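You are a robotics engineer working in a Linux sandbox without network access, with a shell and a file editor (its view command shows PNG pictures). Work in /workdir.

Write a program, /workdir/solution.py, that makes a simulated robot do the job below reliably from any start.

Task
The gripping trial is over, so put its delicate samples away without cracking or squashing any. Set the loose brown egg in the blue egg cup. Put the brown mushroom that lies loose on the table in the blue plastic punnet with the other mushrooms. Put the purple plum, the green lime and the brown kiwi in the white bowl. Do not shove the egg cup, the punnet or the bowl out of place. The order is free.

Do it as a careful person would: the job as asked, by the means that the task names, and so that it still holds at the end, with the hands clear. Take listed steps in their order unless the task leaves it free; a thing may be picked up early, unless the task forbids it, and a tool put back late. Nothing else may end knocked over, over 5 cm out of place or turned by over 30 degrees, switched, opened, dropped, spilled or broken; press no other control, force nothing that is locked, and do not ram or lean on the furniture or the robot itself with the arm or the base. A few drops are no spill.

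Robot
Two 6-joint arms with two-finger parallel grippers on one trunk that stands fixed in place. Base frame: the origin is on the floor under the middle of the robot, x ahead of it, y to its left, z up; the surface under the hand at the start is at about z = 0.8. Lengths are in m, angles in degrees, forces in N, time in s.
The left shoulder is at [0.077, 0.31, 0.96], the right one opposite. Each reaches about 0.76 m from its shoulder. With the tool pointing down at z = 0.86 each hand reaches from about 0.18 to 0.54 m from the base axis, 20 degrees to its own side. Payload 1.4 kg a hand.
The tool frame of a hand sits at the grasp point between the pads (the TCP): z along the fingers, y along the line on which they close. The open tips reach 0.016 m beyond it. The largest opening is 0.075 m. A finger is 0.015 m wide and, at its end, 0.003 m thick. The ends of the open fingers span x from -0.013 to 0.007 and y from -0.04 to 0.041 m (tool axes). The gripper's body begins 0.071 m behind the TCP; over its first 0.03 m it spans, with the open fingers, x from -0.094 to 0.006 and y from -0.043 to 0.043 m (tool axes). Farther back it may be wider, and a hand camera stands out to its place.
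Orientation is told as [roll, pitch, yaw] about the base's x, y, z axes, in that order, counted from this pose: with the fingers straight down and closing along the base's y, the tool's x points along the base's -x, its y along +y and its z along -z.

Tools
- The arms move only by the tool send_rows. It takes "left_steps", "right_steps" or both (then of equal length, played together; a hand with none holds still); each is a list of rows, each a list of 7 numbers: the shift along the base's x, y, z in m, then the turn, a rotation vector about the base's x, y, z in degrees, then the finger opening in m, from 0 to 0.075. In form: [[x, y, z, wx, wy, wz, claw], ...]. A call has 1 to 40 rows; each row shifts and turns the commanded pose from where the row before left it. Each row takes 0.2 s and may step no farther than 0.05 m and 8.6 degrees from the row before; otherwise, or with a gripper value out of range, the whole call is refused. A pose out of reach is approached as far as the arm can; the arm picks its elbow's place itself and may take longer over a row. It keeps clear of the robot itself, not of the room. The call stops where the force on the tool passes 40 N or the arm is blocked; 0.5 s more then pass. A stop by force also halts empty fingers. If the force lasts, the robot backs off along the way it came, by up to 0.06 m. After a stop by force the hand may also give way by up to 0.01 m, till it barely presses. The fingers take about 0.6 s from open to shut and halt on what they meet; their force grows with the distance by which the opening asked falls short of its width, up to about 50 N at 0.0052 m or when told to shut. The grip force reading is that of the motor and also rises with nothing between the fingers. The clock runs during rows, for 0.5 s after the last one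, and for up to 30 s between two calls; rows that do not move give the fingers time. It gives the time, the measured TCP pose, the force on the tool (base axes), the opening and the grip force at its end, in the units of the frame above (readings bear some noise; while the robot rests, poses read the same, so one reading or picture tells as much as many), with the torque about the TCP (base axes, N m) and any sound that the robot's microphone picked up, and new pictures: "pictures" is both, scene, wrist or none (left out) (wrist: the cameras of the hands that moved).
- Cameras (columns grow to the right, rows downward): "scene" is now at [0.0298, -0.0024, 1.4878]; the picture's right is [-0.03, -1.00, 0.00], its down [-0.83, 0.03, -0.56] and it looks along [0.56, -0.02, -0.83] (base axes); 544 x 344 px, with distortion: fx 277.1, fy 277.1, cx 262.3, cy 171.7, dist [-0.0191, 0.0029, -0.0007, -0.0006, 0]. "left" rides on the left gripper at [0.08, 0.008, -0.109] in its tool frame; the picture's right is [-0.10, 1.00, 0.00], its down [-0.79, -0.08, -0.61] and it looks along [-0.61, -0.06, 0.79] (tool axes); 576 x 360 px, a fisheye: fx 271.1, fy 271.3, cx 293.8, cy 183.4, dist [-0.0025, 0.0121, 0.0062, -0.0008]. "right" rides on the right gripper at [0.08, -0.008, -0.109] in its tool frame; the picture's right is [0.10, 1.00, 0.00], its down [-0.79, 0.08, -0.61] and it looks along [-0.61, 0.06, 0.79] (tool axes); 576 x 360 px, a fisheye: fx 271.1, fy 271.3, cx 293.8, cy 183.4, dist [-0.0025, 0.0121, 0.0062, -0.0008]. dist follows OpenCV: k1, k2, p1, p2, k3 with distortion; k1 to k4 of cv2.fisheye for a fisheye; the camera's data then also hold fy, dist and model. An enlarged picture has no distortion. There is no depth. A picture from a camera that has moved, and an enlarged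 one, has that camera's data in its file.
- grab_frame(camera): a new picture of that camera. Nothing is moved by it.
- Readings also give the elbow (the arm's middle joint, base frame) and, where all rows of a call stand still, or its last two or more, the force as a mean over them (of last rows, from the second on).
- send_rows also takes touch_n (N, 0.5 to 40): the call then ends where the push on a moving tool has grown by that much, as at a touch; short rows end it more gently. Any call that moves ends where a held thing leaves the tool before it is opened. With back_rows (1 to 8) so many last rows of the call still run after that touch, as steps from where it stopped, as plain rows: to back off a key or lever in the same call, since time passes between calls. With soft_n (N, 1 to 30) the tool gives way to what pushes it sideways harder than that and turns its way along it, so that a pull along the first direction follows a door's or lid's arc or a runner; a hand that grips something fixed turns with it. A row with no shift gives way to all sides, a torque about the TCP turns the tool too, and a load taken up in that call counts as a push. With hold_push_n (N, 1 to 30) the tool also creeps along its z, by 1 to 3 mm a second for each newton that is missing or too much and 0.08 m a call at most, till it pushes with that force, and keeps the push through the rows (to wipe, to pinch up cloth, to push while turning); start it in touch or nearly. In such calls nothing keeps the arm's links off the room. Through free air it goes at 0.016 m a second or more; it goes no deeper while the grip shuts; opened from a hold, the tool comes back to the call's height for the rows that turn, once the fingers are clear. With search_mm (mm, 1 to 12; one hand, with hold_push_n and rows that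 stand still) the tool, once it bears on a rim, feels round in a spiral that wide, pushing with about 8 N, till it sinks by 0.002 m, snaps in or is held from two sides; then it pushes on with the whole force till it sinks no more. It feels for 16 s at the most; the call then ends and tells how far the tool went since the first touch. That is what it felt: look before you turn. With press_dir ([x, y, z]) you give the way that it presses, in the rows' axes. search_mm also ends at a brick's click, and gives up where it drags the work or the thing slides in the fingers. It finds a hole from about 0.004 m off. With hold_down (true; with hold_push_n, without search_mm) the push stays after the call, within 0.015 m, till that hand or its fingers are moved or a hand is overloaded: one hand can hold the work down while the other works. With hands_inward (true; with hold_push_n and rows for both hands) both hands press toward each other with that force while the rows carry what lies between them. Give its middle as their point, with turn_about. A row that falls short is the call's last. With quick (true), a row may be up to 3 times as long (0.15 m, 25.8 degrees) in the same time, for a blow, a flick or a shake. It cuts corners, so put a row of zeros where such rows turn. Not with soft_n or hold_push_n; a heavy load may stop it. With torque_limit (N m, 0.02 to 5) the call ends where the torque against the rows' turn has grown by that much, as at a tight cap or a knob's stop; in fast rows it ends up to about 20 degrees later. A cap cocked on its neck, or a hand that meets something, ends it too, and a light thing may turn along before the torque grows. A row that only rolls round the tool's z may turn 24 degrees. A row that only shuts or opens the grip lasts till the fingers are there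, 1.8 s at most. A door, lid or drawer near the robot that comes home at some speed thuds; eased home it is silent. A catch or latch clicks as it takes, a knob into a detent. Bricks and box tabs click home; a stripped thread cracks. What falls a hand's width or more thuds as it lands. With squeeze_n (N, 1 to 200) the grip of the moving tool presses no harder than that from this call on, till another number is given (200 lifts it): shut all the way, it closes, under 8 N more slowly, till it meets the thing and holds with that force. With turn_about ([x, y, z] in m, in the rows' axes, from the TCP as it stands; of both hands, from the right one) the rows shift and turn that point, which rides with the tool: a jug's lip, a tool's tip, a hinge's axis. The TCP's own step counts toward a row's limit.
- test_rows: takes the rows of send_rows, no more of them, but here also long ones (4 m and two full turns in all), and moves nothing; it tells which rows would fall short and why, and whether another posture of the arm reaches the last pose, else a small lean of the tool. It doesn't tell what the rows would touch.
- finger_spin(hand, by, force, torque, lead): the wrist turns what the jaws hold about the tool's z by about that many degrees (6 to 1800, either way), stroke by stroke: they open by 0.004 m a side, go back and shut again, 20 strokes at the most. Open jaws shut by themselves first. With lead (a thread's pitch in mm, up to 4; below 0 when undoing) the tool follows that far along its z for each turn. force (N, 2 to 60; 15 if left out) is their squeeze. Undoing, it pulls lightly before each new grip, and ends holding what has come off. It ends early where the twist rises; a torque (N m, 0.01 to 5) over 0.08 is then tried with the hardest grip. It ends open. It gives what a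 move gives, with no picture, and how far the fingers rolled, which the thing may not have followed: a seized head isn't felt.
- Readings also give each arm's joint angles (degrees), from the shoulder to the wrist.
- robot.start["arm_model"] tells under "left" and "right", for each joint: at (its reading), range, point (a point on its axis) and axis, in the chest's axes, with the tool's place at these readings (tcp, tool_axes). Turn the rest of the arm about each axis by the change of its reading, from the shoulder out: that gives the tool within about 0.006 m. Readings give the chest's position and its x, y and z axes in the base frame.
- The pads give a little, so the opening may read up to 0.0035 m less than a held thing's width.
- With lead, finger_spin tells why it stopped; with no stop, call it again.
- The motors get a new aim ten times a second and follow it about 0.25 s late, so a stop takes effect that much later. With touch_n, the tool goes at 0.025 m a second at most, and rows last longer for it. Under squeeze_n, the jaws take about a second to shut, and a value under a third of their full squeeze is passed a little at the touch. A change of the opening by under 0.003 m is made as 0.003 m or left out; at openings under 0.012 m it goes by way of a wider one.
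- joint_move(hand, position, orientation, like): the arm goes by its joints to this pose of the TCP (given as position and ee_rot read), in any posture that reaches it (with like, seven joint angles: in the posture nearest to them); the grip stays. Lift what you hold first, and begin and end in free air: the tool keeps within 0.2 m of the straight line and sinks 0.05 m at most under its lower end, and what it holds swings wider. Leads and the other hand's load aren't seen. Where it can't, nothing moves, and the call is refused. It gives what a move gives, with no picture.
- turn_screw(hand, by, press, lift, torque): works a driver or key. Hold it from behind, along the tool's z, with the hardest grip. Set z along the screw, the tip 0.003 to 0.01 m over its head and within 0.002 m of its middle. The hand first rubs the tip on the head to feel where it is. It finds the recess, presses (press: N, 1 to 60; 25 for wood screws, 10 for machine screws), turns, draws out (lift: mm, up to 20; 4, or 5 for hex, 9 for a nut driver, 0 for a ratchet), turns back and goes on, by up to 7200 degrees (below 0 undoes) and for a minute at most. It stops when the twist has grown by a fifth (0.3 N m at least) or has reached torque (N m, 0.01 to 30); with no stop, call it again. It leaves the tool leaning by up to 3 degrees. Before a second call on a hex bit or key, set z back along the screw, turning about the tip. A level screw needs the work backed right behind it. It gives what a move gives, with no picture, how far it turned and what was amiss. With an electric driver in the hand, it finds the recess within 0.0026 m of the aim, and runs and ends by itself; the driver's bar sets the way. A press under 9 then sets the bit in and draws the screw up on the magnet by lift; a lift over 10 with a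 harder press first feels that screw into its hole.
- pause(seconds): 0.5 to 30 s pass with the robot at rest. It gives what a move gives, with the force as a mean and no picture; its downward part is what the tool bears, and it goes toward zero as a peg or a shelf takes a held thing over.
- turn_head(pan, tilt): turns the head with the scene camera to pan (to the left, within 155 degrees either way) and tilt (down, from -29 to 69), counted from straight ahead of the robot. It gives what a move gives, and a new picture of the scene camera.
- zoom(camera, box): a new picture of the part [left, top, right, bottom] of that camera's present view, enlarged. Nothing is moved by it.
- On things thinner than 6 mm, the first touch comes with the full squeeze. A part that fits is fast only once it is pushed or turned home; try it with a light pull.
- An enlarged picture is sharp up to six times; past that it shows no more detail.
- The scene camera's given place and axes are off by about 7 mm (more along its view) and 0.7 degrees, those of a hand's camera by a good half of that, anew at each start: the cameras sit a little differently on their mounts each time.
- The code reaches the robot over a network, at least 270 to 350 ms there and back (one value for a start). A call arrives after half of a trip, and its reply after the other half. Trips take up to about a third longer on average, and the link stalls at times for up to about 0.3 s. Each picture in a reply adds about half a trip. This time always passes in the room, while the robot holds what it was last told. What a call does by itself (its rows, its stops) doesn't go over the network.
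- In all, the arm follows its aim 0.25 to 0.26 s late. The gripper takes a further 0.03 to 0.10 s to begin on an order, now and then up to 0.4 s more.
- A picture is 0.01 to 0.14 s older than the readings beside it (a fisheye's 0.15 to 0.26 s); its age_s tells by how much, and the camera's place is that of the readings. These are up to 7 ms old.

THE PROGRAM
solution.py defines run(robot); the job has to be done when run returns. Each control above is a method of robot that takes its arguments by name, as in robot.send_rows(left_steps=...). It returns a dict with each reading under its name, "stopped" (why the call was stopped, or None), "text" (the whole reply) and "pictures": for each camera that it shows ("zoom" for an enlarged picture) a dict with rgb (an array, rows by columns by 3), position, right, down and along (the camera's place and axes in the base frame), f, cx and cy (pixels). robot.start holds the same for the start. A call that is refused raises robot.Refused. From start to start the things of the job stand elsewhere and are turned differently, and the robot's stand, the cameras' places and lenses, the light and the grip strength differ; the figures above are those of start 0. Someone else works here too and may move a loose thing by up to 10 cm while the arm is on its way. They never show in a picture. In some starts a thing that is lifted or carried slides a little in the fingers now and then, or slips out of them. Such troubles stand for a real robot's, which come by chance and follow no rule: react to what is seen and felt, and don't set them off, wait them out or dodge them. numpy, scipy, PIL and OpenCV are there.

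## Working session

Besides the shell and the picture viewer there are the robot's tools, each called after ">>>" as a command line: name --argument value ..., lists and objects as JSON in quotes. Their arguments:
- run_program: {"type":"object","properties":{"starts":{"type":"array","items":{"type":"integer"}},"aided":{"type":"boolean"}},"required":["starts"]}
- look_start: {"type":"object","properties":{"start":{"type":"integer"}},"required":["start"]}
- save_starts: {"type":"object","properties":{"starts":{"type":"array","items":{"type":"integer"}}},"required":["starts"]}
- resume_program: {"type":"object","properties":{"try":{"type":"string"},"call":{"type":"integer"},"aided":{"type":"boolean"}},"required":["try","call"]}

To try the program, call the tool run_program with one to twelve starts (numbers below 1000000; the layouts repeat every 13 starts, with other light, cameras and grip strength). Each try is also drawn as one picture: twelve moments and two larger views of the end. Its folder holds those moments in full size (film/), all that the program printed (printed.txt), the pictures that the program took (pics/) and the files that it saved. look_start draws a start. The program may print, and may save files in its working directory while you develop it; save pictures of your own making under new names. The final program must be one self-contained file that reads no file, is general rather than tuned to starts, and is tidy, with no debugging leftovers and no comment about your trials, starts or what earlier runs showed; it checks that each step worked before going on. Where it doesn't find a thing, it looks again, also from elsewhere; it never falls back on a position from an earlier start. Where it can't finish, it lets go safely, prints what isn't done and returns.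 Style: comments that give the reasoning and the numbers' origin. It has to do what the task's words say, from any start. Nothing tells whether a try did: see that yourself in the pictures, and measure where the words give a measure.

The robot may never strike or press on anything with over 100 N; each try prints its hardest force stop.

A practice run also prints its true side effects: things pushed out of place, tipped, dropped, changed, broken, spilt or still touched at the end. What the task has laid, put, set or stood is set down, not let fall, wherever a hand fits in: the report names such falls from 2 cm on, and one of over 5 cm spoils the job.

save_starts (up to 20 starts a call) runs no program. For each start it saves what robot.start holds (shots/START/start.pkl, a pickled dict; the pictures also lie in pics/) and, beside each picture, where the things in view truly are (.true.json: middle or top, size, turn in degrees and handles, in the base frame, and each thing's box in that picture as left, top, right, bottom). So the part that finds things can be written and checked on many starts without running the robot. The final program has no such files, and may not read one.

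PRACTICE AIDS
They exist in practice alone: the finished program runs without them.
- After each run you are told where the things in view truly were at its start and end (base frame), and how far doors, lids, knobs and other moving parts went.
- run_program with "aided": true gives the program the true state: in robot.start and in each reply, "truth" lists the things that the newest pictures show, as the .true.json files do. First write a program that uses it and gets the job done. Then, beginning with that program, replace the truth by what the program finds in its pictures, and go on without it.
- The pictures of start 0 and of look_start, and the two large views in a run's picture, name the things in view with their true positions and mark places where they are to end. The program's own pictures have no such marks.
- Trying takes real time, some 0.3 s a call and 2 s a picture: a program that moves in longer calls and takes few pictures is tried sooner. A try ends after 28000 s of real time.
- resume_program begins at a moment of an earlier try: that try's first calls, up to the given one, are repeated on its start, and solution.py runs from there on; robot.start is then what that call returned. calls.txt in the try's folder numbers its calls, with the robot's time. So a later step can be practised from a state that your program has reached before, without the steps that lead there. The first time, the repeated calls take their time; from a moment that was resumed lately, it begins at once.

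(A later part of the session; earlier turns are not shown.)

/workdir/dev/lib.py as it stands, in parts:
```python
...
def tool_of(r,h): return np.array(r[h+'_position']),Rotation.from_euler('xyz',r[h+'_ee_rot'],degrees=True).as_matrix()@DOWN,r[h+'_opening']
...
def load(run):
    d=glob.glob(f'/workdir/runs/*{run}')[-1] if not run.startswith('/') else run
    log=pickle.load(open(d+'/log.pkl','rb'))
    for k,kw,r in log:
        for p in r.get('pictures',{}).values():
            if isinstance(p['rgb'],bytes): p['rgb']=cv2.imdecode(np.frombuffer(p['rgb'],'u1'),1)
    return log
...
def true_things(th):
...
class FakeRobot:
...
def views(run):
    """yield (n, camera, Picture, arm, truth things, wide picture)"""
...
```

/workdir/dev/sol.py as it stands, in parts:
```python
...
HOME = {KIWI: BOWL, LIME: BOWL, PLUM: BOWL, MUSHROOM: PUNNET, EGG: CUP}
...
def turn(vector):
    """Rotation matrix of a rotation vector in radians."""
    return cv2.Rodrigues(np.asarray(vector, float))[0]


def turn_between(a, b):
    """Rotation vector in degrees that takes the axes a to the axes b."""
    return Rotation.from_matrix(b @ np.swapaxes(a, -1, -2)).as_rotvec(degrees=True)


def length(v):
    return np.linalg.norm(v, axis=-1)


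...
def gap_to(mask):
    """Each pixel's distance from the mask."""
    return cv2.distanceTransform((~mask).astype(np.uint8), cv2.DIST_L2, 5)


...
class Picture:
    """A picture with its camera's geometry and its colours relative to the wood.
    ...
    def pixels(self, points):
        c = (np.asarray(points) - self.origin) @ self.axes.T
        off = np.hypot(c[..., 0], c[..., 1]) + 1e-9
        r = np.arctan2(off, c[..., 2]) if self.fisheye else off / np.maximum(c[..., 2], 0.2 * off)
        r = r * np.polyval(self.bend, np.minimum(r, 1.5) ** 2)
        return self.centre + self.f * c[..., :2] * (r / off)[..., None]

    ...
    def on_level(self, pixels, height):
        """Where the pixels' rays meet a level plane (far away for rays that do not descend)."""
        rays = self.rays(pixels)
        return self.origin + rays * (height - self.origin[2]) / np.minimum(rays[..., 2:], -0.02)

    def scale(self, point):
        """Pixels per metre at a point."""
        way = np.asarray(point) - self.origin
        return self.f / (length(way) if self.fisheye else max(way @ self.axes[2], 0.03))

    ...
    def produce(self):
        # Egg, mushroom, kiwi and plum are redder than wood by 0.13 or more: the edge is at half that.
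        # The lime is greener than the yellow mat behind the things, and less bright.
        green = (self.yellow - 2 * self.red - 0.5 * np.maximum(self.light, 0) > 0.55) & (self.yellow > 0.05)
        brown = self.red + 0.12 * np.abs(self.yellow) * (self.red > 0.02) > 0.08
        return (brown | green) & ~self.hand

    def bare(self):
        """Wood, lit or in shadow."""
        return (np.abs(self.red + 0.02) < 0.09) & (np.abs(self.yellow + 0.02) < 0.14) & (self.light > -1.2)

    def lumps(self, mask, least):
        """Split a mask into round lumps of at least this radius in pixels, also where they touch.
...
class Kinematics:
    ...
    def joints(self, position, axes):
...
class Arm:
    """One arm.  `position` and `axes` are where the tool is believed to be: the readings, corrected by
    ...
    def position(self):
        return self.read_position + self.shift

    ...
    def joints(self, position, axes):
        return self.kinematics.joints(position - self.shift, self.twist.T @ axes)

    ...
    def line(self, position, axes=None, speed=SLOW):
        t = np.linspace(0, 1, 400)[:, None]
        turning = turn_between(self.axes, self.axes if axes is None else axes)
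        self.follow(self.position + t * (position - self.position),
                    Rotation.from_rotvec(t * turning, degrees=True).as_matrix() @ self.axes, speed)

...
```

```bash
cd /workdir/dev; cat > tint.py <<'E'
from lib import *
np.set_printoptions(precision=2)
S={}
def add(p,W,tag):
    for l in p.lumps(p.produce(),3):
        for t in W.values():
            if t.name in HOME and t.position[2]<.83 and length(p.on_level(l.middle,.823)-t.position)<0.03 and l.radius/p.scale(t.position)>.016:
                ring=(gap_to(l.mask)>3)&(gap_to(l.mask)<1.5*l.radius+3)&p.bare()
                if ring.sum()<20: continue
                S.setdefault(t.name,[]).append([np.median(c[l.mask]) for c in(p.light,p.red,p.yellow)]+[np.median(p.light[l.mask])-np.percentile(p.light[ring],70),np.median(p.red[l.mask])-np.median(p.red[ring]),np.median(p.yellow[l.mask])-np.median(p.yellow[ring]),l.radius/p.scale(t.position)*100,tag])
for k in range(40):
    r=pickle.load(open(f'/workdir/shots/{k}/start.pkl','rb'));W=true_things(json.load(open(f'/workdir/shots/{k}/pics/000_scene.true.json'))['things'])
    add(Picture(r['pictures']['scene']),W,k)
for n,v in S.items(): v=np.array(v)[:,:-1];print(n,len(v),'\n mean',v.mean(0),'\n sd',v.std(0),'\n min',v.min(0),'\n max',v.max(0))
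S={}
for n,cam,z,d,arm,W in views('008_start0'):
    if cam=='scene' and not z and n<340: add(Picture(d),W,n)
for n,v in S.items(): print(n,np.array(v)[[0,-1]])
E
python tint.py
```

```text
kiwi 40 
 mean [-0.96  0.13  0.36 -0.69  0.11  0.34  2.52] 
 sd [0.19 0.01 0.02 0.23 0.01 0.03 0.1 ] 
 min [-1.34  0.11  0.33 -1.18  0.09  0.3   2.36] 
 max [-0.75  0.15  0.42 -0.39  0.13  0.4   2.75]
mushroom 37 
 mean [-0.9   0.18  0.11 -0.63  0.17  0.09  2.22] 
 sd [0.1  0.01 0.01 0.06 0.01 0.01 0.1 ] 
 min [-1.12  0.17  0.08 -0.74  0.15  0.07  2.01] 
 max [-0.68  0.2   0.15 -0.52  0.18  0.11  2.42]
egg 32 
 mean [-0.22  0.15  0.04 -0.16  0.14  0.03  2.25] 
 sd [0.12 0.02 0.03 0.1  0.01 0.02 0.26] 
 min [-0.42  0.11 -0.03 -0.29  0.1  -0.03  1.74] 
 max [0.07 0.18 0.08 0.06 0.16 0.06 2.71]
plum 24 
 mean [-0.88  0.34 -0.26 -1.08  0.34 -0.27  2.49] 
 sd [0.19 0.05 0.03 0.16 0.05 0.03 0.18] 
 min [-1.31  0.24 -0.32 -1.42  0.24 -0.32  2.06] 
 max [-0.7   0.41 -0.19 -0.91  0.41 -0.22  2.73]
lime 30 
 mean [-0.63 -0.27  0.7  -0.63 -0.27  0.69  2.3 ] 
 sd [0.26 0.02 0.08 0.21 0.02 0.08 0.17] 
 min [-1.02 -0.31  0.57 -1.07 -0.31  0.54  1.79] 
 max [-0.22 -0.24  0.84 -0.3  -0.23  0.83  2.5 ]
kiwi [[ -1.06   0.13   0.38  -0.95   0.11   0.36   2.67   5.  ]
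 [ -0.89   0.13   0.36  -0.81   0.11   0.34   2.56 334.  ]]
lime [[ -0.82  -0.27   0.81  -0.76  -0.26   0.81   2.41   5.  ]
 [ -0.66  -0.28   0.67  -0.66  -0.25   0.69   2.47 334.  ]]
plum [[ -0.95   0.33  -0.29  -1.09   0.33  -0.3    2.56   5.  ]
 [ -1.09   0.38  -0.31  -1.2    0.37  -0.32   2.54 334.  ]]
mushroom [[ -0.8    0.18   0.1   -0.68   0.17   0.08   2.23   5.  ]
 [ -0.81   0.18   0.1   -0.67   0.16   0.09   2.23 298.  ]]
egg [[ -0.17   0.16   0.05  -0.19   0.14   0.05   2.34   5.  ]
 [ -0.14   0.16   0.04  -0.16   0.14   0.04   2.34 334.  ]]
```

```bash
cd /workdir/dev; cat > calls.py <<'E'
from lib import *
log=load(sys.argv[1]);a,b=int(sys.argv[2]),int(sys.argv[3]);prev={h:tool_of(log[0][2],h) for h in('left','right')}
for n,(k,kw,r) in enumerate(log):
    if k=='send_rows':
        h='left' if 'left_steps' in kw else 'right';rows=np.array(kw[h+'_steps']);P,R,o=tool_of(r,h)
        T=np.eye(3)
        for w in rows[:,3:6]: T=turn(np.radians(w))@T
        if a<=n<=b: print(n,h[0],len(rows),f"t={r['time']:.1f}",'cmd',rows[:,:3].sum(0)*1000,'miss',(P-prev[h][0]-rows[:,:3].sum(0))*1000,'rot',turn_between(T@prev[h][1],R),f'claw {rows[-1,6]*1000:.0f}/{o*1000:.1f}','F',r[h+'_ft_force'],r['stopped'] or '')
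        prev[h]=(P,R,o)
    elif a<=n<=b: print(n,k,kw.get('camera',''))
E
python calls.py 008_start0 1 4; python calls.py 008_start0 14 36;  python calls.py 008_start0 302 333
cat > tint2.py <<'E'
from lib import *
np.set_printoptions(precision=2)
S={}
for n,cam,z,d,arm,W in views(sys.argv[1]):
    if cam=='scene' or z: continue
    p=Picture(d,arm.wood,arm);arm.wood=p.wood
    for l in p.lumps(p.produce(),5):
        for t in W.values():
            if t.name in HOME and length(l.middle-p.pixels(t.position))/p.scale(t.position)<0.02 and .7<l.radius/p.scale(t.position)/.022<1.3:
                S.setdefault((t.name,t.position[2]>.835),[]).append([np.median(c[l.mask]) for c in(p.light,p.red,p.yellow)])
for n,v in sorted(S.items()): v=np.array(v);print(n,len(v),'mean',v.mean(0),'sd',v.std(0),'min',v.min(0),'max',v.max(0))
E
python tint2.py 008_start0
```

```text
1 l 1 t=1.1 cmd [ 0.  0. 11.] miss [-2.6 -1.  -5.1] rot [-0.5  0.8  0.1] claw 75/74.9 F [-1.0, -0.2, -1.9] 
2 l 10 t=3.9 cmd [-99.1  93.8  82.5] miss [ 1.1 -0.8  3.8] rot [ 1.1  0.  -0.5] claw 75/74.9 F [0.9, -1.2, -1.8] 
3 r 2 t=5.2 cmd [ 0.   0.  17.6] miss [-2.8  0.8 -6.6] rot [-0.   1.1 -0. ] claw 75/74.9 F [0.6, 0.4, -2.0] 
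4 r 14 t=8.8 cmd [-144.8 -298.    84.3] miss [2.1 0.9 7.5] rot [-1.2 -0.6  0.1] claw 75/74.9 F [-2.8, 4.1, -2.2] 
14 r 19 t=21.3 cmd [144.4 411.9 -84.9] miss [ 0.8 -1.6 -1.7] rot [ 0.2  1.  -0.3] claw 74/74.9 F [0.3, -1.3, -0.1] 
15 grab_frame right
16 zoom right
17 r 2 t=24.0 cmd [ 3.5 11.   0. ] miss [-1.1  0.4 -1.4] rot [ 0.2 -0.1 -0.3] claw 74/74.9 F [3.9, 0.2, 1.1] 
18 r 6 t=26.0 cmd [  1.1  -0.4 -35.8] miss [2.3 0.6 7.5] rot [ 0.5 -0.9  0.2] claw 74/74.9 F [-0.9, -0.7, 1.7] 
19 r 2 t=27.3 cmd [-2.3 -0.6 -7.5] miss [-0.6  0.4 -1. ] rot [-0.1  0.2  0.1] claw 74/74.9 F [-0.2, 0.7, 1.3] 
20 grab_frame right
21 zoom right
22 r 2 t=30.0 cmd [ 0.9 -0.9  1.3] miss [-2.4 -1.3 -3.9] rot [-0.1 -0.1  0.4] claw 74/74.9 F [-4.3, -1.8, -0.2] 
23 r 1 t=31.0 cmd [2.4 1.3 3.9] miss [0.2 0.2 1.6] rot [ 0.1 -0.2  0. ] claw 74/74.9 F [-7.4, -4.1, -1.5] 
24 r 6 t=33.0 cmd [ -0.2  -0.2 -36.6] miss [3.7 2.1 3.8] rot [ 0.1 -0.3  0.2] claw 74/74.9 F [1.9, 0.0, 2.3] 
25 r 1 t=34.1 cmd [-3.7 -2.1 -3.8] miss [-2.  -0.6 -3.4] rot [-0.2  0.7 -0.2] claw 74/74.9 F [-2.2, -0.8, 0.2] 
26 r 1 t=35.1 cmd [2.  0.6 3.4] miss [-1.5 -0.7 -1.2] rot [-0.   0.1 -0.1] claw 74/74.9 F [-5.5, -1.9, 0.2] 
27 r 1 t=36.1 cmd [1.5 0.7 1.2] miss [ 0.3  0.5 -0.2] rot [ 0.1 -0.2 -0. ] claw 74/74.9 F [-5.1, -3.0, 1.2] 
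28 grab_frame right
29 r 1 t=39.6 cmd [0. 0. 0.] miss [ 1.9 -0.1 -0.7] rot [-0.3 -0.1 -0.1] claw 0/50.7 F [0.1, -0.3, 1.2] 
30 r 13 t=43.0 cmd [ 0.   0.  85.5] miss [ -2.3  -1.9 -10.4] rot [-0.6  1.5 -0.1] claw 0/50.3 F [1.1, 0.6, -3.1] 
31 r 2 t=45.0 cmd [ 0.   0.  10.2] miss [-0.6  1.   0.6] rot [0.  0.  0.1] claw 0/50.3 F [0.4, -0.1, -3.4] 
32 r 14 t=48.6 cmd [196.  -12.1   4.5] miss [-3.4 -1.8  6.1] rot [-0.3 -0.3  0.2] claw 0/50.3 F [-2.1, -0.3, -0.1] 
33 grab_frame right
34 r 1 t=51.4 cmd [11.5  4.1  0. ] miss [0.7 0.  2.2] rot [ 0.5 -0.4  0.2] claw 0/50.3 F [2.6, 0.3, -0.8] 
35 r 7 t=53.7 cmd [ -0.7  -0.  -41.8] miss [3.6 0.4 4.8] rot [ 0.1 -0.4 -0.1] claw 0/50.3 F [-0.4, -0.1, 0.8] 
36 r 1 t=54.8 cmd [-3.6 -0.4 -4.8] miss [ -3.4  -0.8 -11. ] rot [-0.3  1.3 -0.2] claw 0/50.3 F [-6.3, -1.6, -1.2] 
302 l 20 t=489.9 cmd [ 117.1 -436.4  -81.2] miss [2.9 2.1 1.1] rot [0.  0.3 0.9] claw 71/71.0 F [2.0, -1.0, 1.1] 
303 grab_frame left
304 zoom left
305 l 2 t=493.2 cmd [ 3.9 10.9  0. ] miss [-2.8 -0.3  0.3] rot [ 0.1 -0.1 -0.1] claw 71/71.0 F [-1.1, 0.0, 0.1] 
306 l 7 t=495.5 cmd [  2.8   0.3 -43.9] miss [ 3.7 -0.6  4.4] rot [-0.2 -0.8 -0.1] claw 71/71.0 F [-0.2, 0.0, 1.3] 
307 l 1 t=496.5 cmd [-3.7  0.6 -4.4] miss [-1.3  1.4 -2.7] rot [ 0.1  0.5 -0. ] claw 71/71.0 F [4.1, -1.7, 0.3] 
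308 grab_frame left
309 zoom left
310 l 2 t=499.8 cmd [ 2.  -2.1  2.3] miss [-3.5  0.5 -2.4] rot [0.1 0.3 0.1] claw 71/71.0 F [-4.6, 1.5, -1.7] 
311 l 1 t=500.8 cmd [ 3.5 -0.5  2.4] miss [ 1.  -1.2  2.2] rot [-0.1 -0.5 -0.1] claw 71/71.0 F [-4.4, 0.3, -0.5] 
312 l 6 t=502.9 cmd [ -1.    1.2 -37.2] miss [ 2.7 -0.3  3.4] rot [-0.  -0.1 -0. ] claw 71/71.0 F [0.6, -0.6, 1.0] 
313 l 1 t=503.9 cmd [-2.7  0.3 -3.4] miss [ 1.1 -0.2 -0.2] rot [-0.  -0.  -0.1] claw 71/71.0 F [0.4, 0.4, 1.2] 
314 grab_frame left
315 l 1 t=507.1 cmd [0. 0. 0.] miss [-1.  -0.1 -1.3] rot [ 0.  -0.  -0.1] claw 0/44.5 F [-0.7, 1.0, 0.3] 
316 l 13 t=510.5 cmd [ 0.   0.  85.3] miss [-3.3  1.7 -9.9] rot [ 0.6  1.4 -0.1] claw 0/42.9 F [2.0, -0.9, -3.2] 
317 l 2 t=512.8 cmd [ 0.   0.  10.1] miss [ 0.4 -0.4 -0. ] rot [-0.  -0.1  0. ] claw 0/42.9 F [-1.1, 2.0, -2.9] 
318 l 18 t=517.4 cmd [160.7 -88.1   0.2] miss [-1.4  1.   7.3] rot [-0.2 -0.7 -0.1] claw 0/42.9 F [-10.0, 5.0, -2.3] 
319 grab_frame left
320 zoom left
321 l 2 t=520.8 cmd [21.4 -5.4  0. ] miss [ 1.2  0.1 -0.8] rot [ 0.2  0.3 -0.1] claw 0/42.9 F [-5.9, 4.3, -2.0] 
322 l 5 t=522.6 cmd [ -1.2  -0.1 -28.1] miss [ 0.3 -0.9 -2.3] rot [ 0.1  0.3 -0.1] claw 0/42.9 F [4.2, -1.3, 1.1] 
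323 grab_frame left
324 l 2 t=525.5 cmd [-3.1  6.6  2.4] miss [-1.  -2.3 -7.1] rot [0.6 0.1 0.1] claw 0/42.9 F [7.3, -3.7, 0.7] 
325 l 2 t=526.8 cmd [1.  2.3 7.1] miss [-0.6  1.1 -3.9] rot [-0.  -0.   0.3] claw 0/42.9 F [4.3, -2.4, -2.7] 
326 l 1 t=527.9 cmd [ 0.6 -1.1  3.9] miss [-0.2  0.7  1.3] rot [0. 0. 0.] claw 0/42.9 F [-0.6, -0.3, -2.1] 
327 l 6 t=530.0 cmd [  0.2  -0.7 -36.3] miss [ 1.7 -0.5 12.5] rot [-0.3 -0.8  0.2] claw 0/42.9 F [5.4, -2.1, 1.3] 
328 l 2 t=531.2 cmd [ -1.7   0.5 -12.5] miss [ 0.3 -0.1  1.4] rot [-0.  -0.2 -0. ] claw 0/42.9 F [1.9, -1.2, 0.9] 
329 grab_frame left
330 l 1 t=532.7 cmd [0. 0. 0.] miss [ 0.   0.1 -0.1] rot [-0.2  0.1  0. ] claw 55/55.0 F [0.7, -0.7, 0.4] 
331 l 7 t=534.9 cmd [ 0.  0. 45.] miss [ -2.2   1.1 -14.3] rot [ 0.4  0.8 -0. ] claw 55/55.0 F [5.5, -3.9, -2.1] 
332 l 2 t=536.2 cmd [ 0.   0.  20.3] miss [ 0.2  1.  -1.3] rot [0.  0.2 0. ] claw 55/55.0 F [-0.1, 0.1, -3.3] 
333 l 25 t=542.0 cmd [-286.6  520.5   78.4] miss [ 3.9 -0.5 10.1] rot [ 0.4 -0.7 -0. ] claw 55/55.0 F [4.2, 5.2, 3.1] 
('egg', np.False_) 17 mean [-0.44  0.18  0.03] sd [0.21 0.02 0.01] min [-0.7   0.15 -0.  ] max [-0.04  0.19  0.04]
('egg', np.True_) 3 mean [-0.94  0.2  -0.1 ] sd [0.09 0.05 0.04] min [-1.07  0.13 -0.13] max [-0.85  0.24 -0.05]
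('kiwi', np.False_) 21 mean [-0.67  0.14  0.32] sd [0.24 0.01 0.03] min [-1.62  0.12  0.28] max [-0.52  0.17  0.41]
('kiwi', np.True_) 21 mean [-0.93  0.14  0.34] sd [0.38 0.01 0.03] min [-1.93  0.13  0.29] max [-0.57  0.17  0.41]
('lime', np.False_) 32 mean [-0.86 -0.27  0.92] sd [0.26 0.04 0.11] min [-1.25 -0.32  0.76] max [-0.38 -0.19  1.17]
('lime', np.True_) 25 mean [-0.88 -0.3   1.01] sd [0.28 0.03 0.13] min [-1.39 -0.34  0.81] max [-0.39 -0.24  1.21]
('mushroom', np.False_) 16 mean [-0.9   0.19  0.08] sd [0.13 0.02 0.02] min [-1.21  0.16  0.06] max [-0.77  0.22  0.13]
('mushroom', np.True_) 3 mean [-1.34  0.18  0.01] sd [0.06 0.02 0.02] min [-1.43  0.16 -0.02] max [-1.29  0.19  0.02]
('plum', np.False_) 31 mean [-1.23  0.41 -0.39] sd [0.24 0.1  0.08] min [-1.77  0.29 -0.54] max [-0.87  0.69 -0.24]
('plum', np.True_) 14 mean [-1.18  0.46 -0.44] sd [0.31 0.06 0.05] min [-1.75  0.33 -0.51] max [-0.79  0.61 -0.34]
```

```bash
cd /workdir/dev; cat > fr.py <<'E'
from lib import *
np.set_printoptions(precision=2)
def series(run):
    log=load(run);A={h:Arm(FakeRobot(log),h) for h in('left','right')};cmd={h:tool_of(log[0][2],h)[:2] for h in A};out={h:[] for h in A}
    for n,(k,kw,r) in enumerate(log):
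        if k=='send_rows':
            h='left' if 'left_steps' in kw else 'right';rows=np.array(kw[h+'_steps']);P,R=cmd[h];K=A[h].kinematics;Q=[K.joints(P,R)]
            for w in rows: P=P+w[:3];R=turn(np.radians(w[3:6]))@R;Q.append(K.joints(P,R))
            cmd[h]=P,R;j=np.array(r[h+'_joint angles'])[[0,1,3,4,5,6]]*[-1,1,1,1,1,1]
            out[h].append((n,np.array(Q),K.joints(*tool_of(r,h)[:2]),j,r))
    return out
if __name__=='__main__':
    out=series('008_start0');prev=None
    for n,Q,q,j,r in out['right'][:42]:
        if prev is not None: print(n,len(Q)-1,'dcmd',(Q[-1]-Q[0]).round(1),'dq',(q-prev).round(1),'err',(Q[-1]-q).round(2))
        prev=q
    print(q,j)
E
python fr.py
```

```text
4 14 dcmd [-56.4   2.9 -23.7  19.8   0.5  -6.3] dq [-56.3   1.4 -23.4  19.7   0.3  -6.3] err [-0.18  0.71 -0.84  0.36  0.28 -0.07]
14 19 dcmd [ 75.2  -3.5  24.1 -24.2   0.7   0.4] dq [ 74.9  -2.1  22.5 -23.2   1.2   0.4] err [ 0.11 -0.67  0.71 -0.67 -0.22 -0.08]
17 2 dcmd [ 1.7  0.2 -0.4 -1.2 -0.3 -0.9] dq [ 1.7 -0.1  0.3 -1.7 -0.2 -0.5] err [ 0.09 -0.41  0.04 -0.11 -0.34 -0.46]
18 6 dcmd [-0.   2.5  4.8 -7.1 -0.1 -0.4] dq [-0.1  1.5  4.3 -6.8  0.1 -0.7] err [ 0.19  0.53  0.5  -0.48 -0.55 -0.15]
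19 2 dcmd [ 0.   0.1  1.7 -1.8 -0.   0. ] dq [ 0.1  0.2  1.7 -1.8 -0.   0. ] err [ 0.09  0.4   0.46 -0.5  -0.52 -0.15]
22 2 dcmd [-0.   1.2 -2.   2.1 -0.5  0.6] dq [ 0.   0.9 -0.6  1.  -0.6  0.2] err [ 0.07  0.71 -0.96  0.66 -0.47  0.26]
23 1 dcmd [ 0.   0.3 -1.4  1.1 -0.   0. ] dq [ 0.1  0.  -1.4  1.2  0.   0.1] err [ 0.05  0.97 -0.93  0.58 -0.49  0.25]
24 6 dcmd [-0.1  3.3  3.8 -6.9  0.   0.3] dq [ 0.1  3.4  2.6 -6.2 -0.   0.3] err [-0.09  0.83  0.24 -0.09 -0.44  0.32]
25 1 dcmd [-0.1 -0.4  1.7 -1.3  0.  -0.1] dq [-0.1  0.1  1.8 -1.1  0.   0.1] err [-0.1   0.31  0.16 -0.21 -0.44  0.12]
26 1 dcmd [-0.   0.1 -1.   0.9  0.  -0. ] dq [-0.  -0.  -0.5  0.6 -0.   0.1] err [-0.08  0.42 -0.33  0.08 -0.43  0.04]
27 1 dcmd [ 0.   0.2 -0.6  0.4 -0.   0. ] dq [ 0.1  0.1 -0.5  0.2  0.   0.1] err [-0.13  0.49 -0.47  0.34 -0.44 -0.01]
29 1 dcmd [0. 0. 0. 0. 0. 0.] dq [ 0.   0.4 -0.4  0.  -0.3  0.1] err [-0.14  0.11 -0.02  0.32 -0.14 -0.12]
30 13 dcmd [  0.   -5.8 -11.5  17.3   0.    0. ] dq [ -0.1  -4.4 -11.   17.   -0.1  -0. ] err [-0.03 -1.25 -0.58  0.63 -0.06 -0.09]
31 2 dcmd [ 0.  -0.3 -1.9  2.2  0.   0. ] dq [ 0.2 -0.5 -1.8  2.3 -0.   0.1] err [-0.2  -1.11 -0.65  0.56 -0.05 -0.17]
32 14 dcmd [ -8.8  12.8 -15.4 -30.3   0.2   6. ] dq [ -9.   11.3 -15.1 -29.3   0.1   5.5] err [-0.07  0.41 -1.01 -0.4   0.04  0.36]
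34 1 dcmd [ 0.4  4.4 -7.9  4.5 -0.8  0.3] dq [ 0.2  4.  -7.4  3.9 -0.3  0.3] err [ 0.09  0.85 -1.5   0.17 -0.48  0.44]
35 7 dcmd [ 0.2  1.4  7.  -7.8 -0.5  0.1] dq [ 0.1  1.8  5.3 -7.  -0.5  0.2] err [ 0.13  0.39  0.2  -0.67 -0.45  0.35]
36 1 dcmd [ 0.  -0.7  2.4 -1.6 -0.   0. ] dq [ 0.1  0.1  3.  -1.7 -0.2  0.2] err [ 0.11 -0.42 -0.39 -0.57 -0.32  0.18]
37 2 dcmd [ 0.   0.4 -3.3  2.9 -0.   0. ] dq [ 0.   0.  -2.7  2.2 -0.   0. ] err [ 0.08  0.   -1.    0.13 -0.3   0.15]
39 6 dcmd [ 0.  -0.7 -6.6  7.3  0.   0. ] dq [ 0.  -0.2 -6.9  7.4 -0.   0. ] err [ 0.07 -0.54 -0.74  0.1  -0.3   0.14]
40 33 dcmd [ 13.7 -10.6  13.   34.7  -0.7  95.4] dq [ 13.4 -10.1  12.4  34.1  -1.1  94.9] err [ 0.36 -1.03 -0.11  0.62  0.03  0.64]
43 2 dcmd [-1.3  5.4 -8.3  4.1  2.6 -1.4] dq [-0.8  4.3 -8.   4.5  2.4 -0.4] err [-0.15  0.02 -0.38  0.26  0.33 -0.3 ]
44 10 dcmd [ -0.5   2.7   9.4 -11.7   0.3  -0.9] dq [ -0.3   2.4   8.6 -11.1  -0.   -0.6] err [-0.32  0.37  0.4  -0.32  0.63 -0.63]
45 1 dcmd [-0.  -0.1  1.6 -1.4 -0.  -0. ] dq [-0.2  0.1  1.5 -1.4  0.  -0.2] err [-0.18  0.14  0.41 -0.29  0.63 -0.49]
48 1 dcmd [ 0.  -0.7  0.8  0.   0.  -0.2] dq [-0.  -0.1  1.1 -0.3  0.1 -0.3] err [-0.14 -0.42  0.05  0.07  0.55 -0.31]
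49 1 dcmd [ 0.   0.  -1.3  1.3  0.   0. ] dq [-0.1 -0.  -0.5  1.   0.  -0.1] err [-0.07 -0.38 -0.81  0.39  0.52 -0.24]
50 1 dcmd [ 0.1  0.6 -1.7  1.1  0.   0.1] dq [-0.   0.1 -1.6  1.  -0.  -0. ] err [ 0.01  0.13 -0.89  0.56  0.56 -0.16]
51 1 dcmd [ 0.1 -0.1  1.  -0.8  0.   0.1] dq [ 0.1  0.  -0.  -0.4 -0.   0. ] err [-0.03 -0.01  0.1   0.1   0.58 -0.1 ]
52 5 dcmd [-0.   1.4  5.4 -6.9 -0.   0.2] dq [-0.   1.1  4.9 -6.4 -0.  -0. ] err [-0.02  0.26  0.63 -0.36  0.55  0.14]
53 1 dcmd [-0.  0.  1. -1. -0. -0.] dq [ 0.   0.2  1.  -1.   0.   0. ] err [-0.05  0.07  0.67 -0.41  0.54  0.11]
55 1 dcmd [0. 0. 0. 0. 0. 0.] dq [-0.  -0.1  0.2 -0.3  0.2  0.1] err [-0.02  0.12  0.48 -0.15  0.35  0.05]
56 7 dcmd [ 0.  -2.9 -5.6  8.5  0.   0. ] dq [-0.  -1.5 -5.3  8.3  0.1 -0.1] err [-0.01 -1.26  0.12  0.08  0.27  0.18]
57 3 dcmd [ 0.  -1.3 -7.5  8.8  0.   0. ] dq [-0.1 -1.9 -6.7  8.5 -0.  -0. ] err [ 0.13 -0.68 -0.7   0.33  0.28  0.21]
58 22 dcmd [-77.3  -8.3  -4.3  10.9  -2.6 -97.4] dq [-76.8  -8.   -4.9  11.1  -2.  -96.6] err [-0.31 -1.04 -0.08  0.12 -0.33 -0.58]
63 31 dcmd [ 80.7   8.7   2.5 -13.3  17.7 -74.1] dq [ 80.3   7.6   2.  -13.   16.9 -74.1] err [ 0.14  0.1   0.43 -0.19  0.53 -0.57]
66 2 dcmd [ 2.3 -3.6  5.8 -5.2 -1.4  0.6] dq [ 2.3 -2.6  5.9 -5.2 -0.6 -0. ] err [ 0.19 -0.89  0.41 -0.2  -0.21 -0.02]
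67 7 dcmd [  0.1   0.7   9.1 -10.9  -0.7   0.5] dq [  0.1   0.1   8.5 -10.4  -0.8   0.1] err [ 0.17 -0.22  1.07 -0.68 -0.15  0.37]
68 2 dcmd [ 0.  -0.1  1.9 -1.9 -0.   0. ] dq [-0.  -0.   1.9 -1.8  0.  -0.1] err [ 0.21 -0.3   1.08 -0.73 -0.18  0.43]
71 2 dcmd [-0.5  1.3 -2.1  1.8  0.6  0.2] dq [-0.2  0.5 -0.3  0.6  0.2  0.3] err [-0.08  0.5  -0.63  0.45  0.21  0.36]
72 1 dcmd [-0.1  0.6 -1.4  0.8  0.  -0.1] dq [-0.   0.7 -1.6  0.9 -0.  -0.1] err [-0.2   0.42 -0.39  0.39  0.24  0.32]
73 6 dcmd [-0.3  2.6  4.1 -6.3  0.4  0. ] dq [-0.3  2.8  3.1 -5.8  0.3  0.1] err [-0.17  0.22  0.62 -0.19  0.31  0.27]
[ 29.13  40.03  83.3   52.67  14.59 -77.45] [-29.1  40.   83.2  52.7  75.4 -77.4]
```

```bash
cd /workdir/dev; cat > fr2.py <<'E'
from fr import *
out=series('008_start0');K=Arm(FakeRobot(load('008_start0')),'right').kinematics
L=out['right'];E=np.array([Q[-1]-q for n,Q,q,j,r in L]);D=np.array([Q[-1]-Q[0] for n,Q,q,j,r in L]);N=np.array([len(Q)-1 for n,Q,*_ in L])
W,H=330,260;im=np.full((2*H,4*W,3),255,'u1')
for j in range(4):
  for row,sel in enumerate((N[1:]<=1,(N[1:]>1)&(N[1:]<9))):
    x=(E[:-1,j]+D[1:,j])[sel];y=E[1:,j][sel];z=np.abs(D[1:]).sum(1)[sel]<1e-3
    cv2.line(im,(j*W,row*H+H//2),(j*W+W-10,row*H+H//2),(180,)*3);cv2.line(im,(j*W+W//2,row*H),(j*W+W//2,row*H+H),(180,)*3);cv2.line(im,(j*W+W//2-30,row*H+H//2+70),(j*W+W//2+30,row*H+H//2-70),(180,)*3)
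    for a,b,c in zip(x,y,z): cv2.circle(im,(int(j*W+W/2+np.clip(a,-5,5)*30),int(row*H+H/2-b*70)),2,(0,0,255) if c else (0,0,0),-1)
cv2.imwrite('m1.png',im)
E
python fr2.py
```

```text
(no output)
```

View /workdir/dev/m1.png

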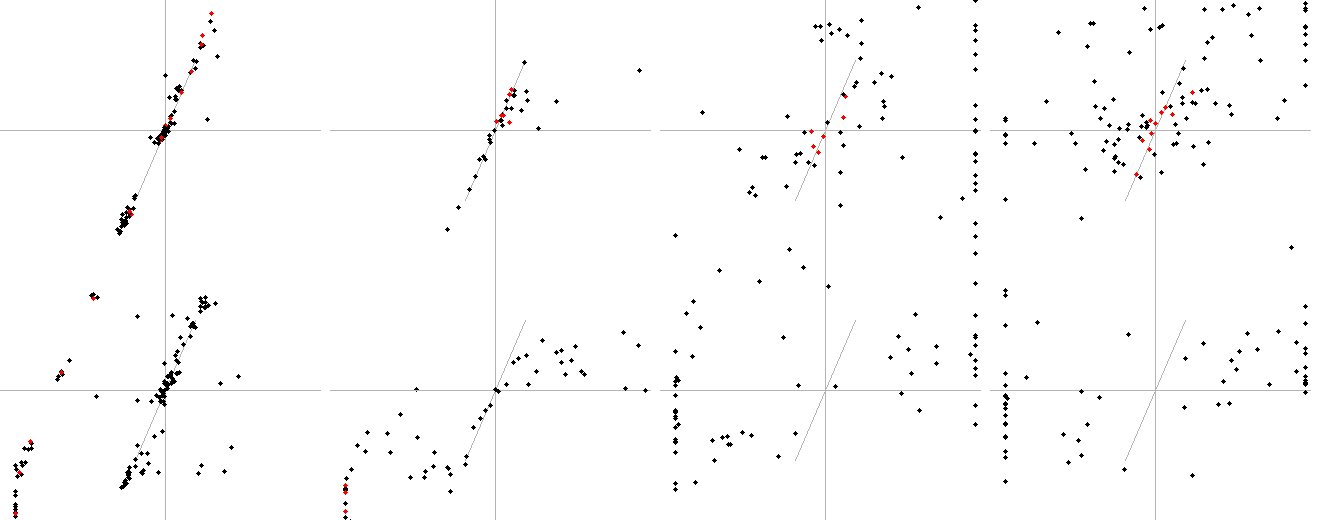

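```bash
cd /workdir/dev; cat > fr3.py <<'E'
from fr import *
log=load('008_start0');cmd=tool_of(log[0][2],'right')[:2];s=''
for n,(k,kw,r) in enumerate(log[:300]):
    if k=='send_rows' and 'right_steps' in kw:
        P,R=cmd
        for w in np.array(kw['right_steps']): P=P+w[:3];R=turn(np.radians(w[3:6]))@R
        cmd=P,R;p,a,o=tool_of(r,'right');e=(P-p)*1000
        if n>70: s+=f"{n}/{len(kw['right_steps'])}:{e[0]:.0f},{e[1]:.0f},{e[2]:.0f} "
print(s);print(log[29][2]['text']);print(log[36][2]['text'][:300]);print(set(l.split(':')[0][:150] for k,kw,r in log if k=='send_rows' for l in r['text'].split('\n')))
E
python fr3.py
```

```text
71/2:0,0,-1 72/1:-0,-1,-1 73/6:-3,-2,-4 74/1:-2,-1,-0 75/1:1,1,3 76/1:-2,1,0 78/1:-1,1,-0 79/13:0,2,11 80/2:1,2,11 81/40:3,-2,1 84/2:2,-0,2 85/7:3,-0,2 87/6:4,1,14 88/16:-2,2,8 91/1:-1,2,8 92/10:-2,1,-3 93/2:-1,0,-3 96/2:1,2,2 97/1:0,2,1 98/5:-0,1,-3 99/1:-0,0,-3 101/1:-0,1,-3 102/7:1,2,10 103/3:-0,2,12 104/23:-3,1,6 109/19:-0,2,-1 112/1:-0,1,-1 113/7:-3,1,-5 114/1:-3,0,-2 117/1:-0,-1,4 118/2:2,-1,7 119/1:1,-0,4 120/1:-2,1,1 121/6:-3,1,-4 122/1:-4,1,-4 124/1:-2,-0,-2 125/13:2,-1,11 126/2:2,-1,11 127/19:0,2,1 129/2:2,3,2 130/6:0,1,-5 131/2:-0,1,-3 133/6:3,1,15 134/24:-1,-1,8 137/1:-2,0,-1 138/10:-2,1,-4 141/1:-1,-0,-2 142/5:-2,0,-4 143/1:-2,0,-3 145/1:-2,0,-3 146/7:1,-1,10 147/3:1,-1,12 148/9:-46,-15,26 153/8:-45,-16,24 156/2:-45,-16,20 157/8:-48,-15,16 158/1:-48,-15,18 161/1:-47,-16,24 162/1:-44,-17,29 163/1:-46,-16,24 164/1:-47,-15,23 165/6:-47,-14,15 166/2:-48,-14,16 168/1:-47,-16,18 169/14:-44,-16,33 170/3:-43,-17,33 171/23:-44,-12,20 174/3:-41,-15,24 175/7:-44,-17,18 176/1:-43,-18,23 177/1:-42,-18,28 178/1:-41,-17,30 180/6:-42,-17,40 181/25:-48,-15,28 184/2:-42,-17,24 185/9:-45,-14,19 186/1:-45,-14,21 189/4:-43,-16,27 190/1:-41,-17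,30 191/1:-42,-17,28 192/5:-44,-15,21 193/2:-45,-15,20 195/1:-46,-15,20 196/7:-43,-16,32 197/2:-43,-16,32 198/9:-54,-20,28 203/15:-51,-18,24 206/2:-52,-19,36 207/5:-54,-19,31 208/1:-52,-19,33 211/4:-52,-19,27 212/1:-53,-19,21 213/1:-54,-19,22 214/6:-54,-17,20 215/1:-54,-17,21 217/1:-54,-17,23 218/13:-50,-18,39 219/3:-50,-18,36 220/34:-51,-13,36 223/3:-48,-16,28 224/7:-51,-16,22 225/2:-50,-17,26 226/1:-48,-17,31 227/1:-49,-17,29 229/5:-48,-18,39 230/16:-51,-19,32 233/2:-49,-18,29 234/10:-51,-18,24 235/1:-52,-17,25 238/1:-52,-17,25 239/5:-54,-17,23 240/1:-57,-17,23 241/1:-60,-16,23 242/1:-61,-16,22 244/1:-57,-16,25 245/7:-49,-18,36 246/3:-49,-18,37 247/14:-53,-20,27 252/16:-53,-17,23 255/1:-52,-19,24 256/6:-53,-18,21 259/1:-52,-17,26 260/1:-51,-17,28 261/1:-51,-18,27 262/6:-56,-18,20 263/2:-54,-18,25 264/1:-52,-18,29 265/1:-52,-18,28 267/1:-52,-18,28 268/13:-50,-18,38 269/2:-50,-19,37 270/27:-51,-14,38 273/2:-47,-15,29 274/7:-51,-17,25 275/1:-51,-17,31 276/1:-50,-17,37 277/1:-47,-17,42 279/6:-49,-17,45 280/16:-52,-17,34 283/2:-48,-15,32 284/10:-52,-16,24 285/2:-53,-17,25 288/1:-49,-18,29 289/1:-50,-18,30 290/5:-52,-18,25 291/1:-53,-16,23 292/1:-53,-16,25 294/1:-54,-16,25 295/7:-51,-17,37 296/3:-50,-17,36 297/14:-53,-20,25 
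time: 39.6
left_position: [0.2517, 0.5999, 0.9845]
left_ee_rot: [0.8, -1.0, 49.6]
left_ft_force: [-1.0, -1.4, -1.3]
left_mean force: [-0.99, -1.36, -1.15]
left_moment: [0.05, -0.02, -0.05]
left_opening: 0.0749
left_grasp_force: 0.0
left_joint angles: [-56.3, 28.3, 0.0, 68.0, 82.7, 90.6, -6.7]
left_elbow: [0.1398, 0.4211, 1.193]
right_position: [0.4033, -0.1779, 0.8281]
right_ee_rot: [-0.5, -4.8, 26.9]
right_ft_force: [0.1, -0.3, 1.2]
right_mean force: [-0.86, -0.76, 0.49]
right_moment: [0.05, 0.03, -0.02]
right_opening: 0.0507
right_grasp_force: 2.7
right_joint angles: [20.4, 32.4, 0.0, 97.6, 45.2, 90.0, -6.5]
right_elbow: [0.2108, -0.2439, 1.1831]
right joints allow a turn about the tool's z of: [130.0, -110.0]
chest position: [0.0001, 0.0, 0.9601]
chest axes: [[1.0, 0.0, 0.0], [0.0, 1.0, 0.0], [0.0, 0.0, 1.0]]
head pan, tilt: [-0.1, 52.1]
time: 54.8
left_position: [0.2517, 0.6001, 0.9847]
left_ee_rot: [0.8, -1.0, 49.6]
left_ft_force: [-0.4, -1.2, -0.5]
left_moment: [0.01, 0.02, -0.05]
left_opening: 0.0749
left_grasp_force: 0.1
left_joint angles: [-56.3, 28.3, 0.0, 67.9, 82.7, 90.6, -6.7]
left_elbow: [0.14, 0.4209, 1.1929]
right_posit
{'left_grasp_force', 'left_joint angles', "right joints allow a turn about the tool's z of", 'left_ft_force', 'chest position', 'left_ee_rot', 'left_opening', 'left_position', 'time', 'left_elbow', 'head pan, tilt', 'left_mean force', 'right_mean force', 'right hand out of reach, approached as far as the arm can', 'right_opening', 'right_joint angles', 'right_ee_rot', 'right_position', 'chest axes', 'right_ft_force', 'right_moment', 'left_moment', 'right_elbow', 'right_grasp_force', "left joints allow a turn about the tool's z of"}
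```

```bash
cd /workdir/dev; sed -i "s/^L=out\['right'\];/L=[x for x in out['right'] if x[0]<148]+[x for x in out['left'] if x[0]<333];/" fr2.py; python fr2.py; python - <<'E'
from lib import *
log=load('008_start0')
for n,(k,kw,r) in enumerate(log):
    if 'out of reach' in r.get('text',''): print(n,len(list(kw.values())[0]),r['stopped'],r['right_joint angles'],r['left_joint angles'])
E
```

```text
148 9 None [-47.1, 34.3, 0.0, 60.1, 87.7, 92.9, -3.5] [-56.3, 28.3, 0.0, 67.8, 82.8, 90.6, -6.6]
198 9 None [-52.8, 29.4, 0.0, 63.9, 87.3, 92.5, -5.8] [-56.3, 28.3, 0.0, 67.8, 82.9, 90.6, -6.5]
683 9 None [-49.8, 40.0, 0.0, 53.9, 87.8, 89.6, -6.3] [-55.0, 30.2, 0.0, 65.0, 82.5, 94.5, -5.2]
723 9 None [-50.4, 39.1, 0.0, 56.9, 87.4, 89.6, -6.3] [-55.0, 30.2, 0.0, 65.0, 82.5, 94.5, -5.2]
```

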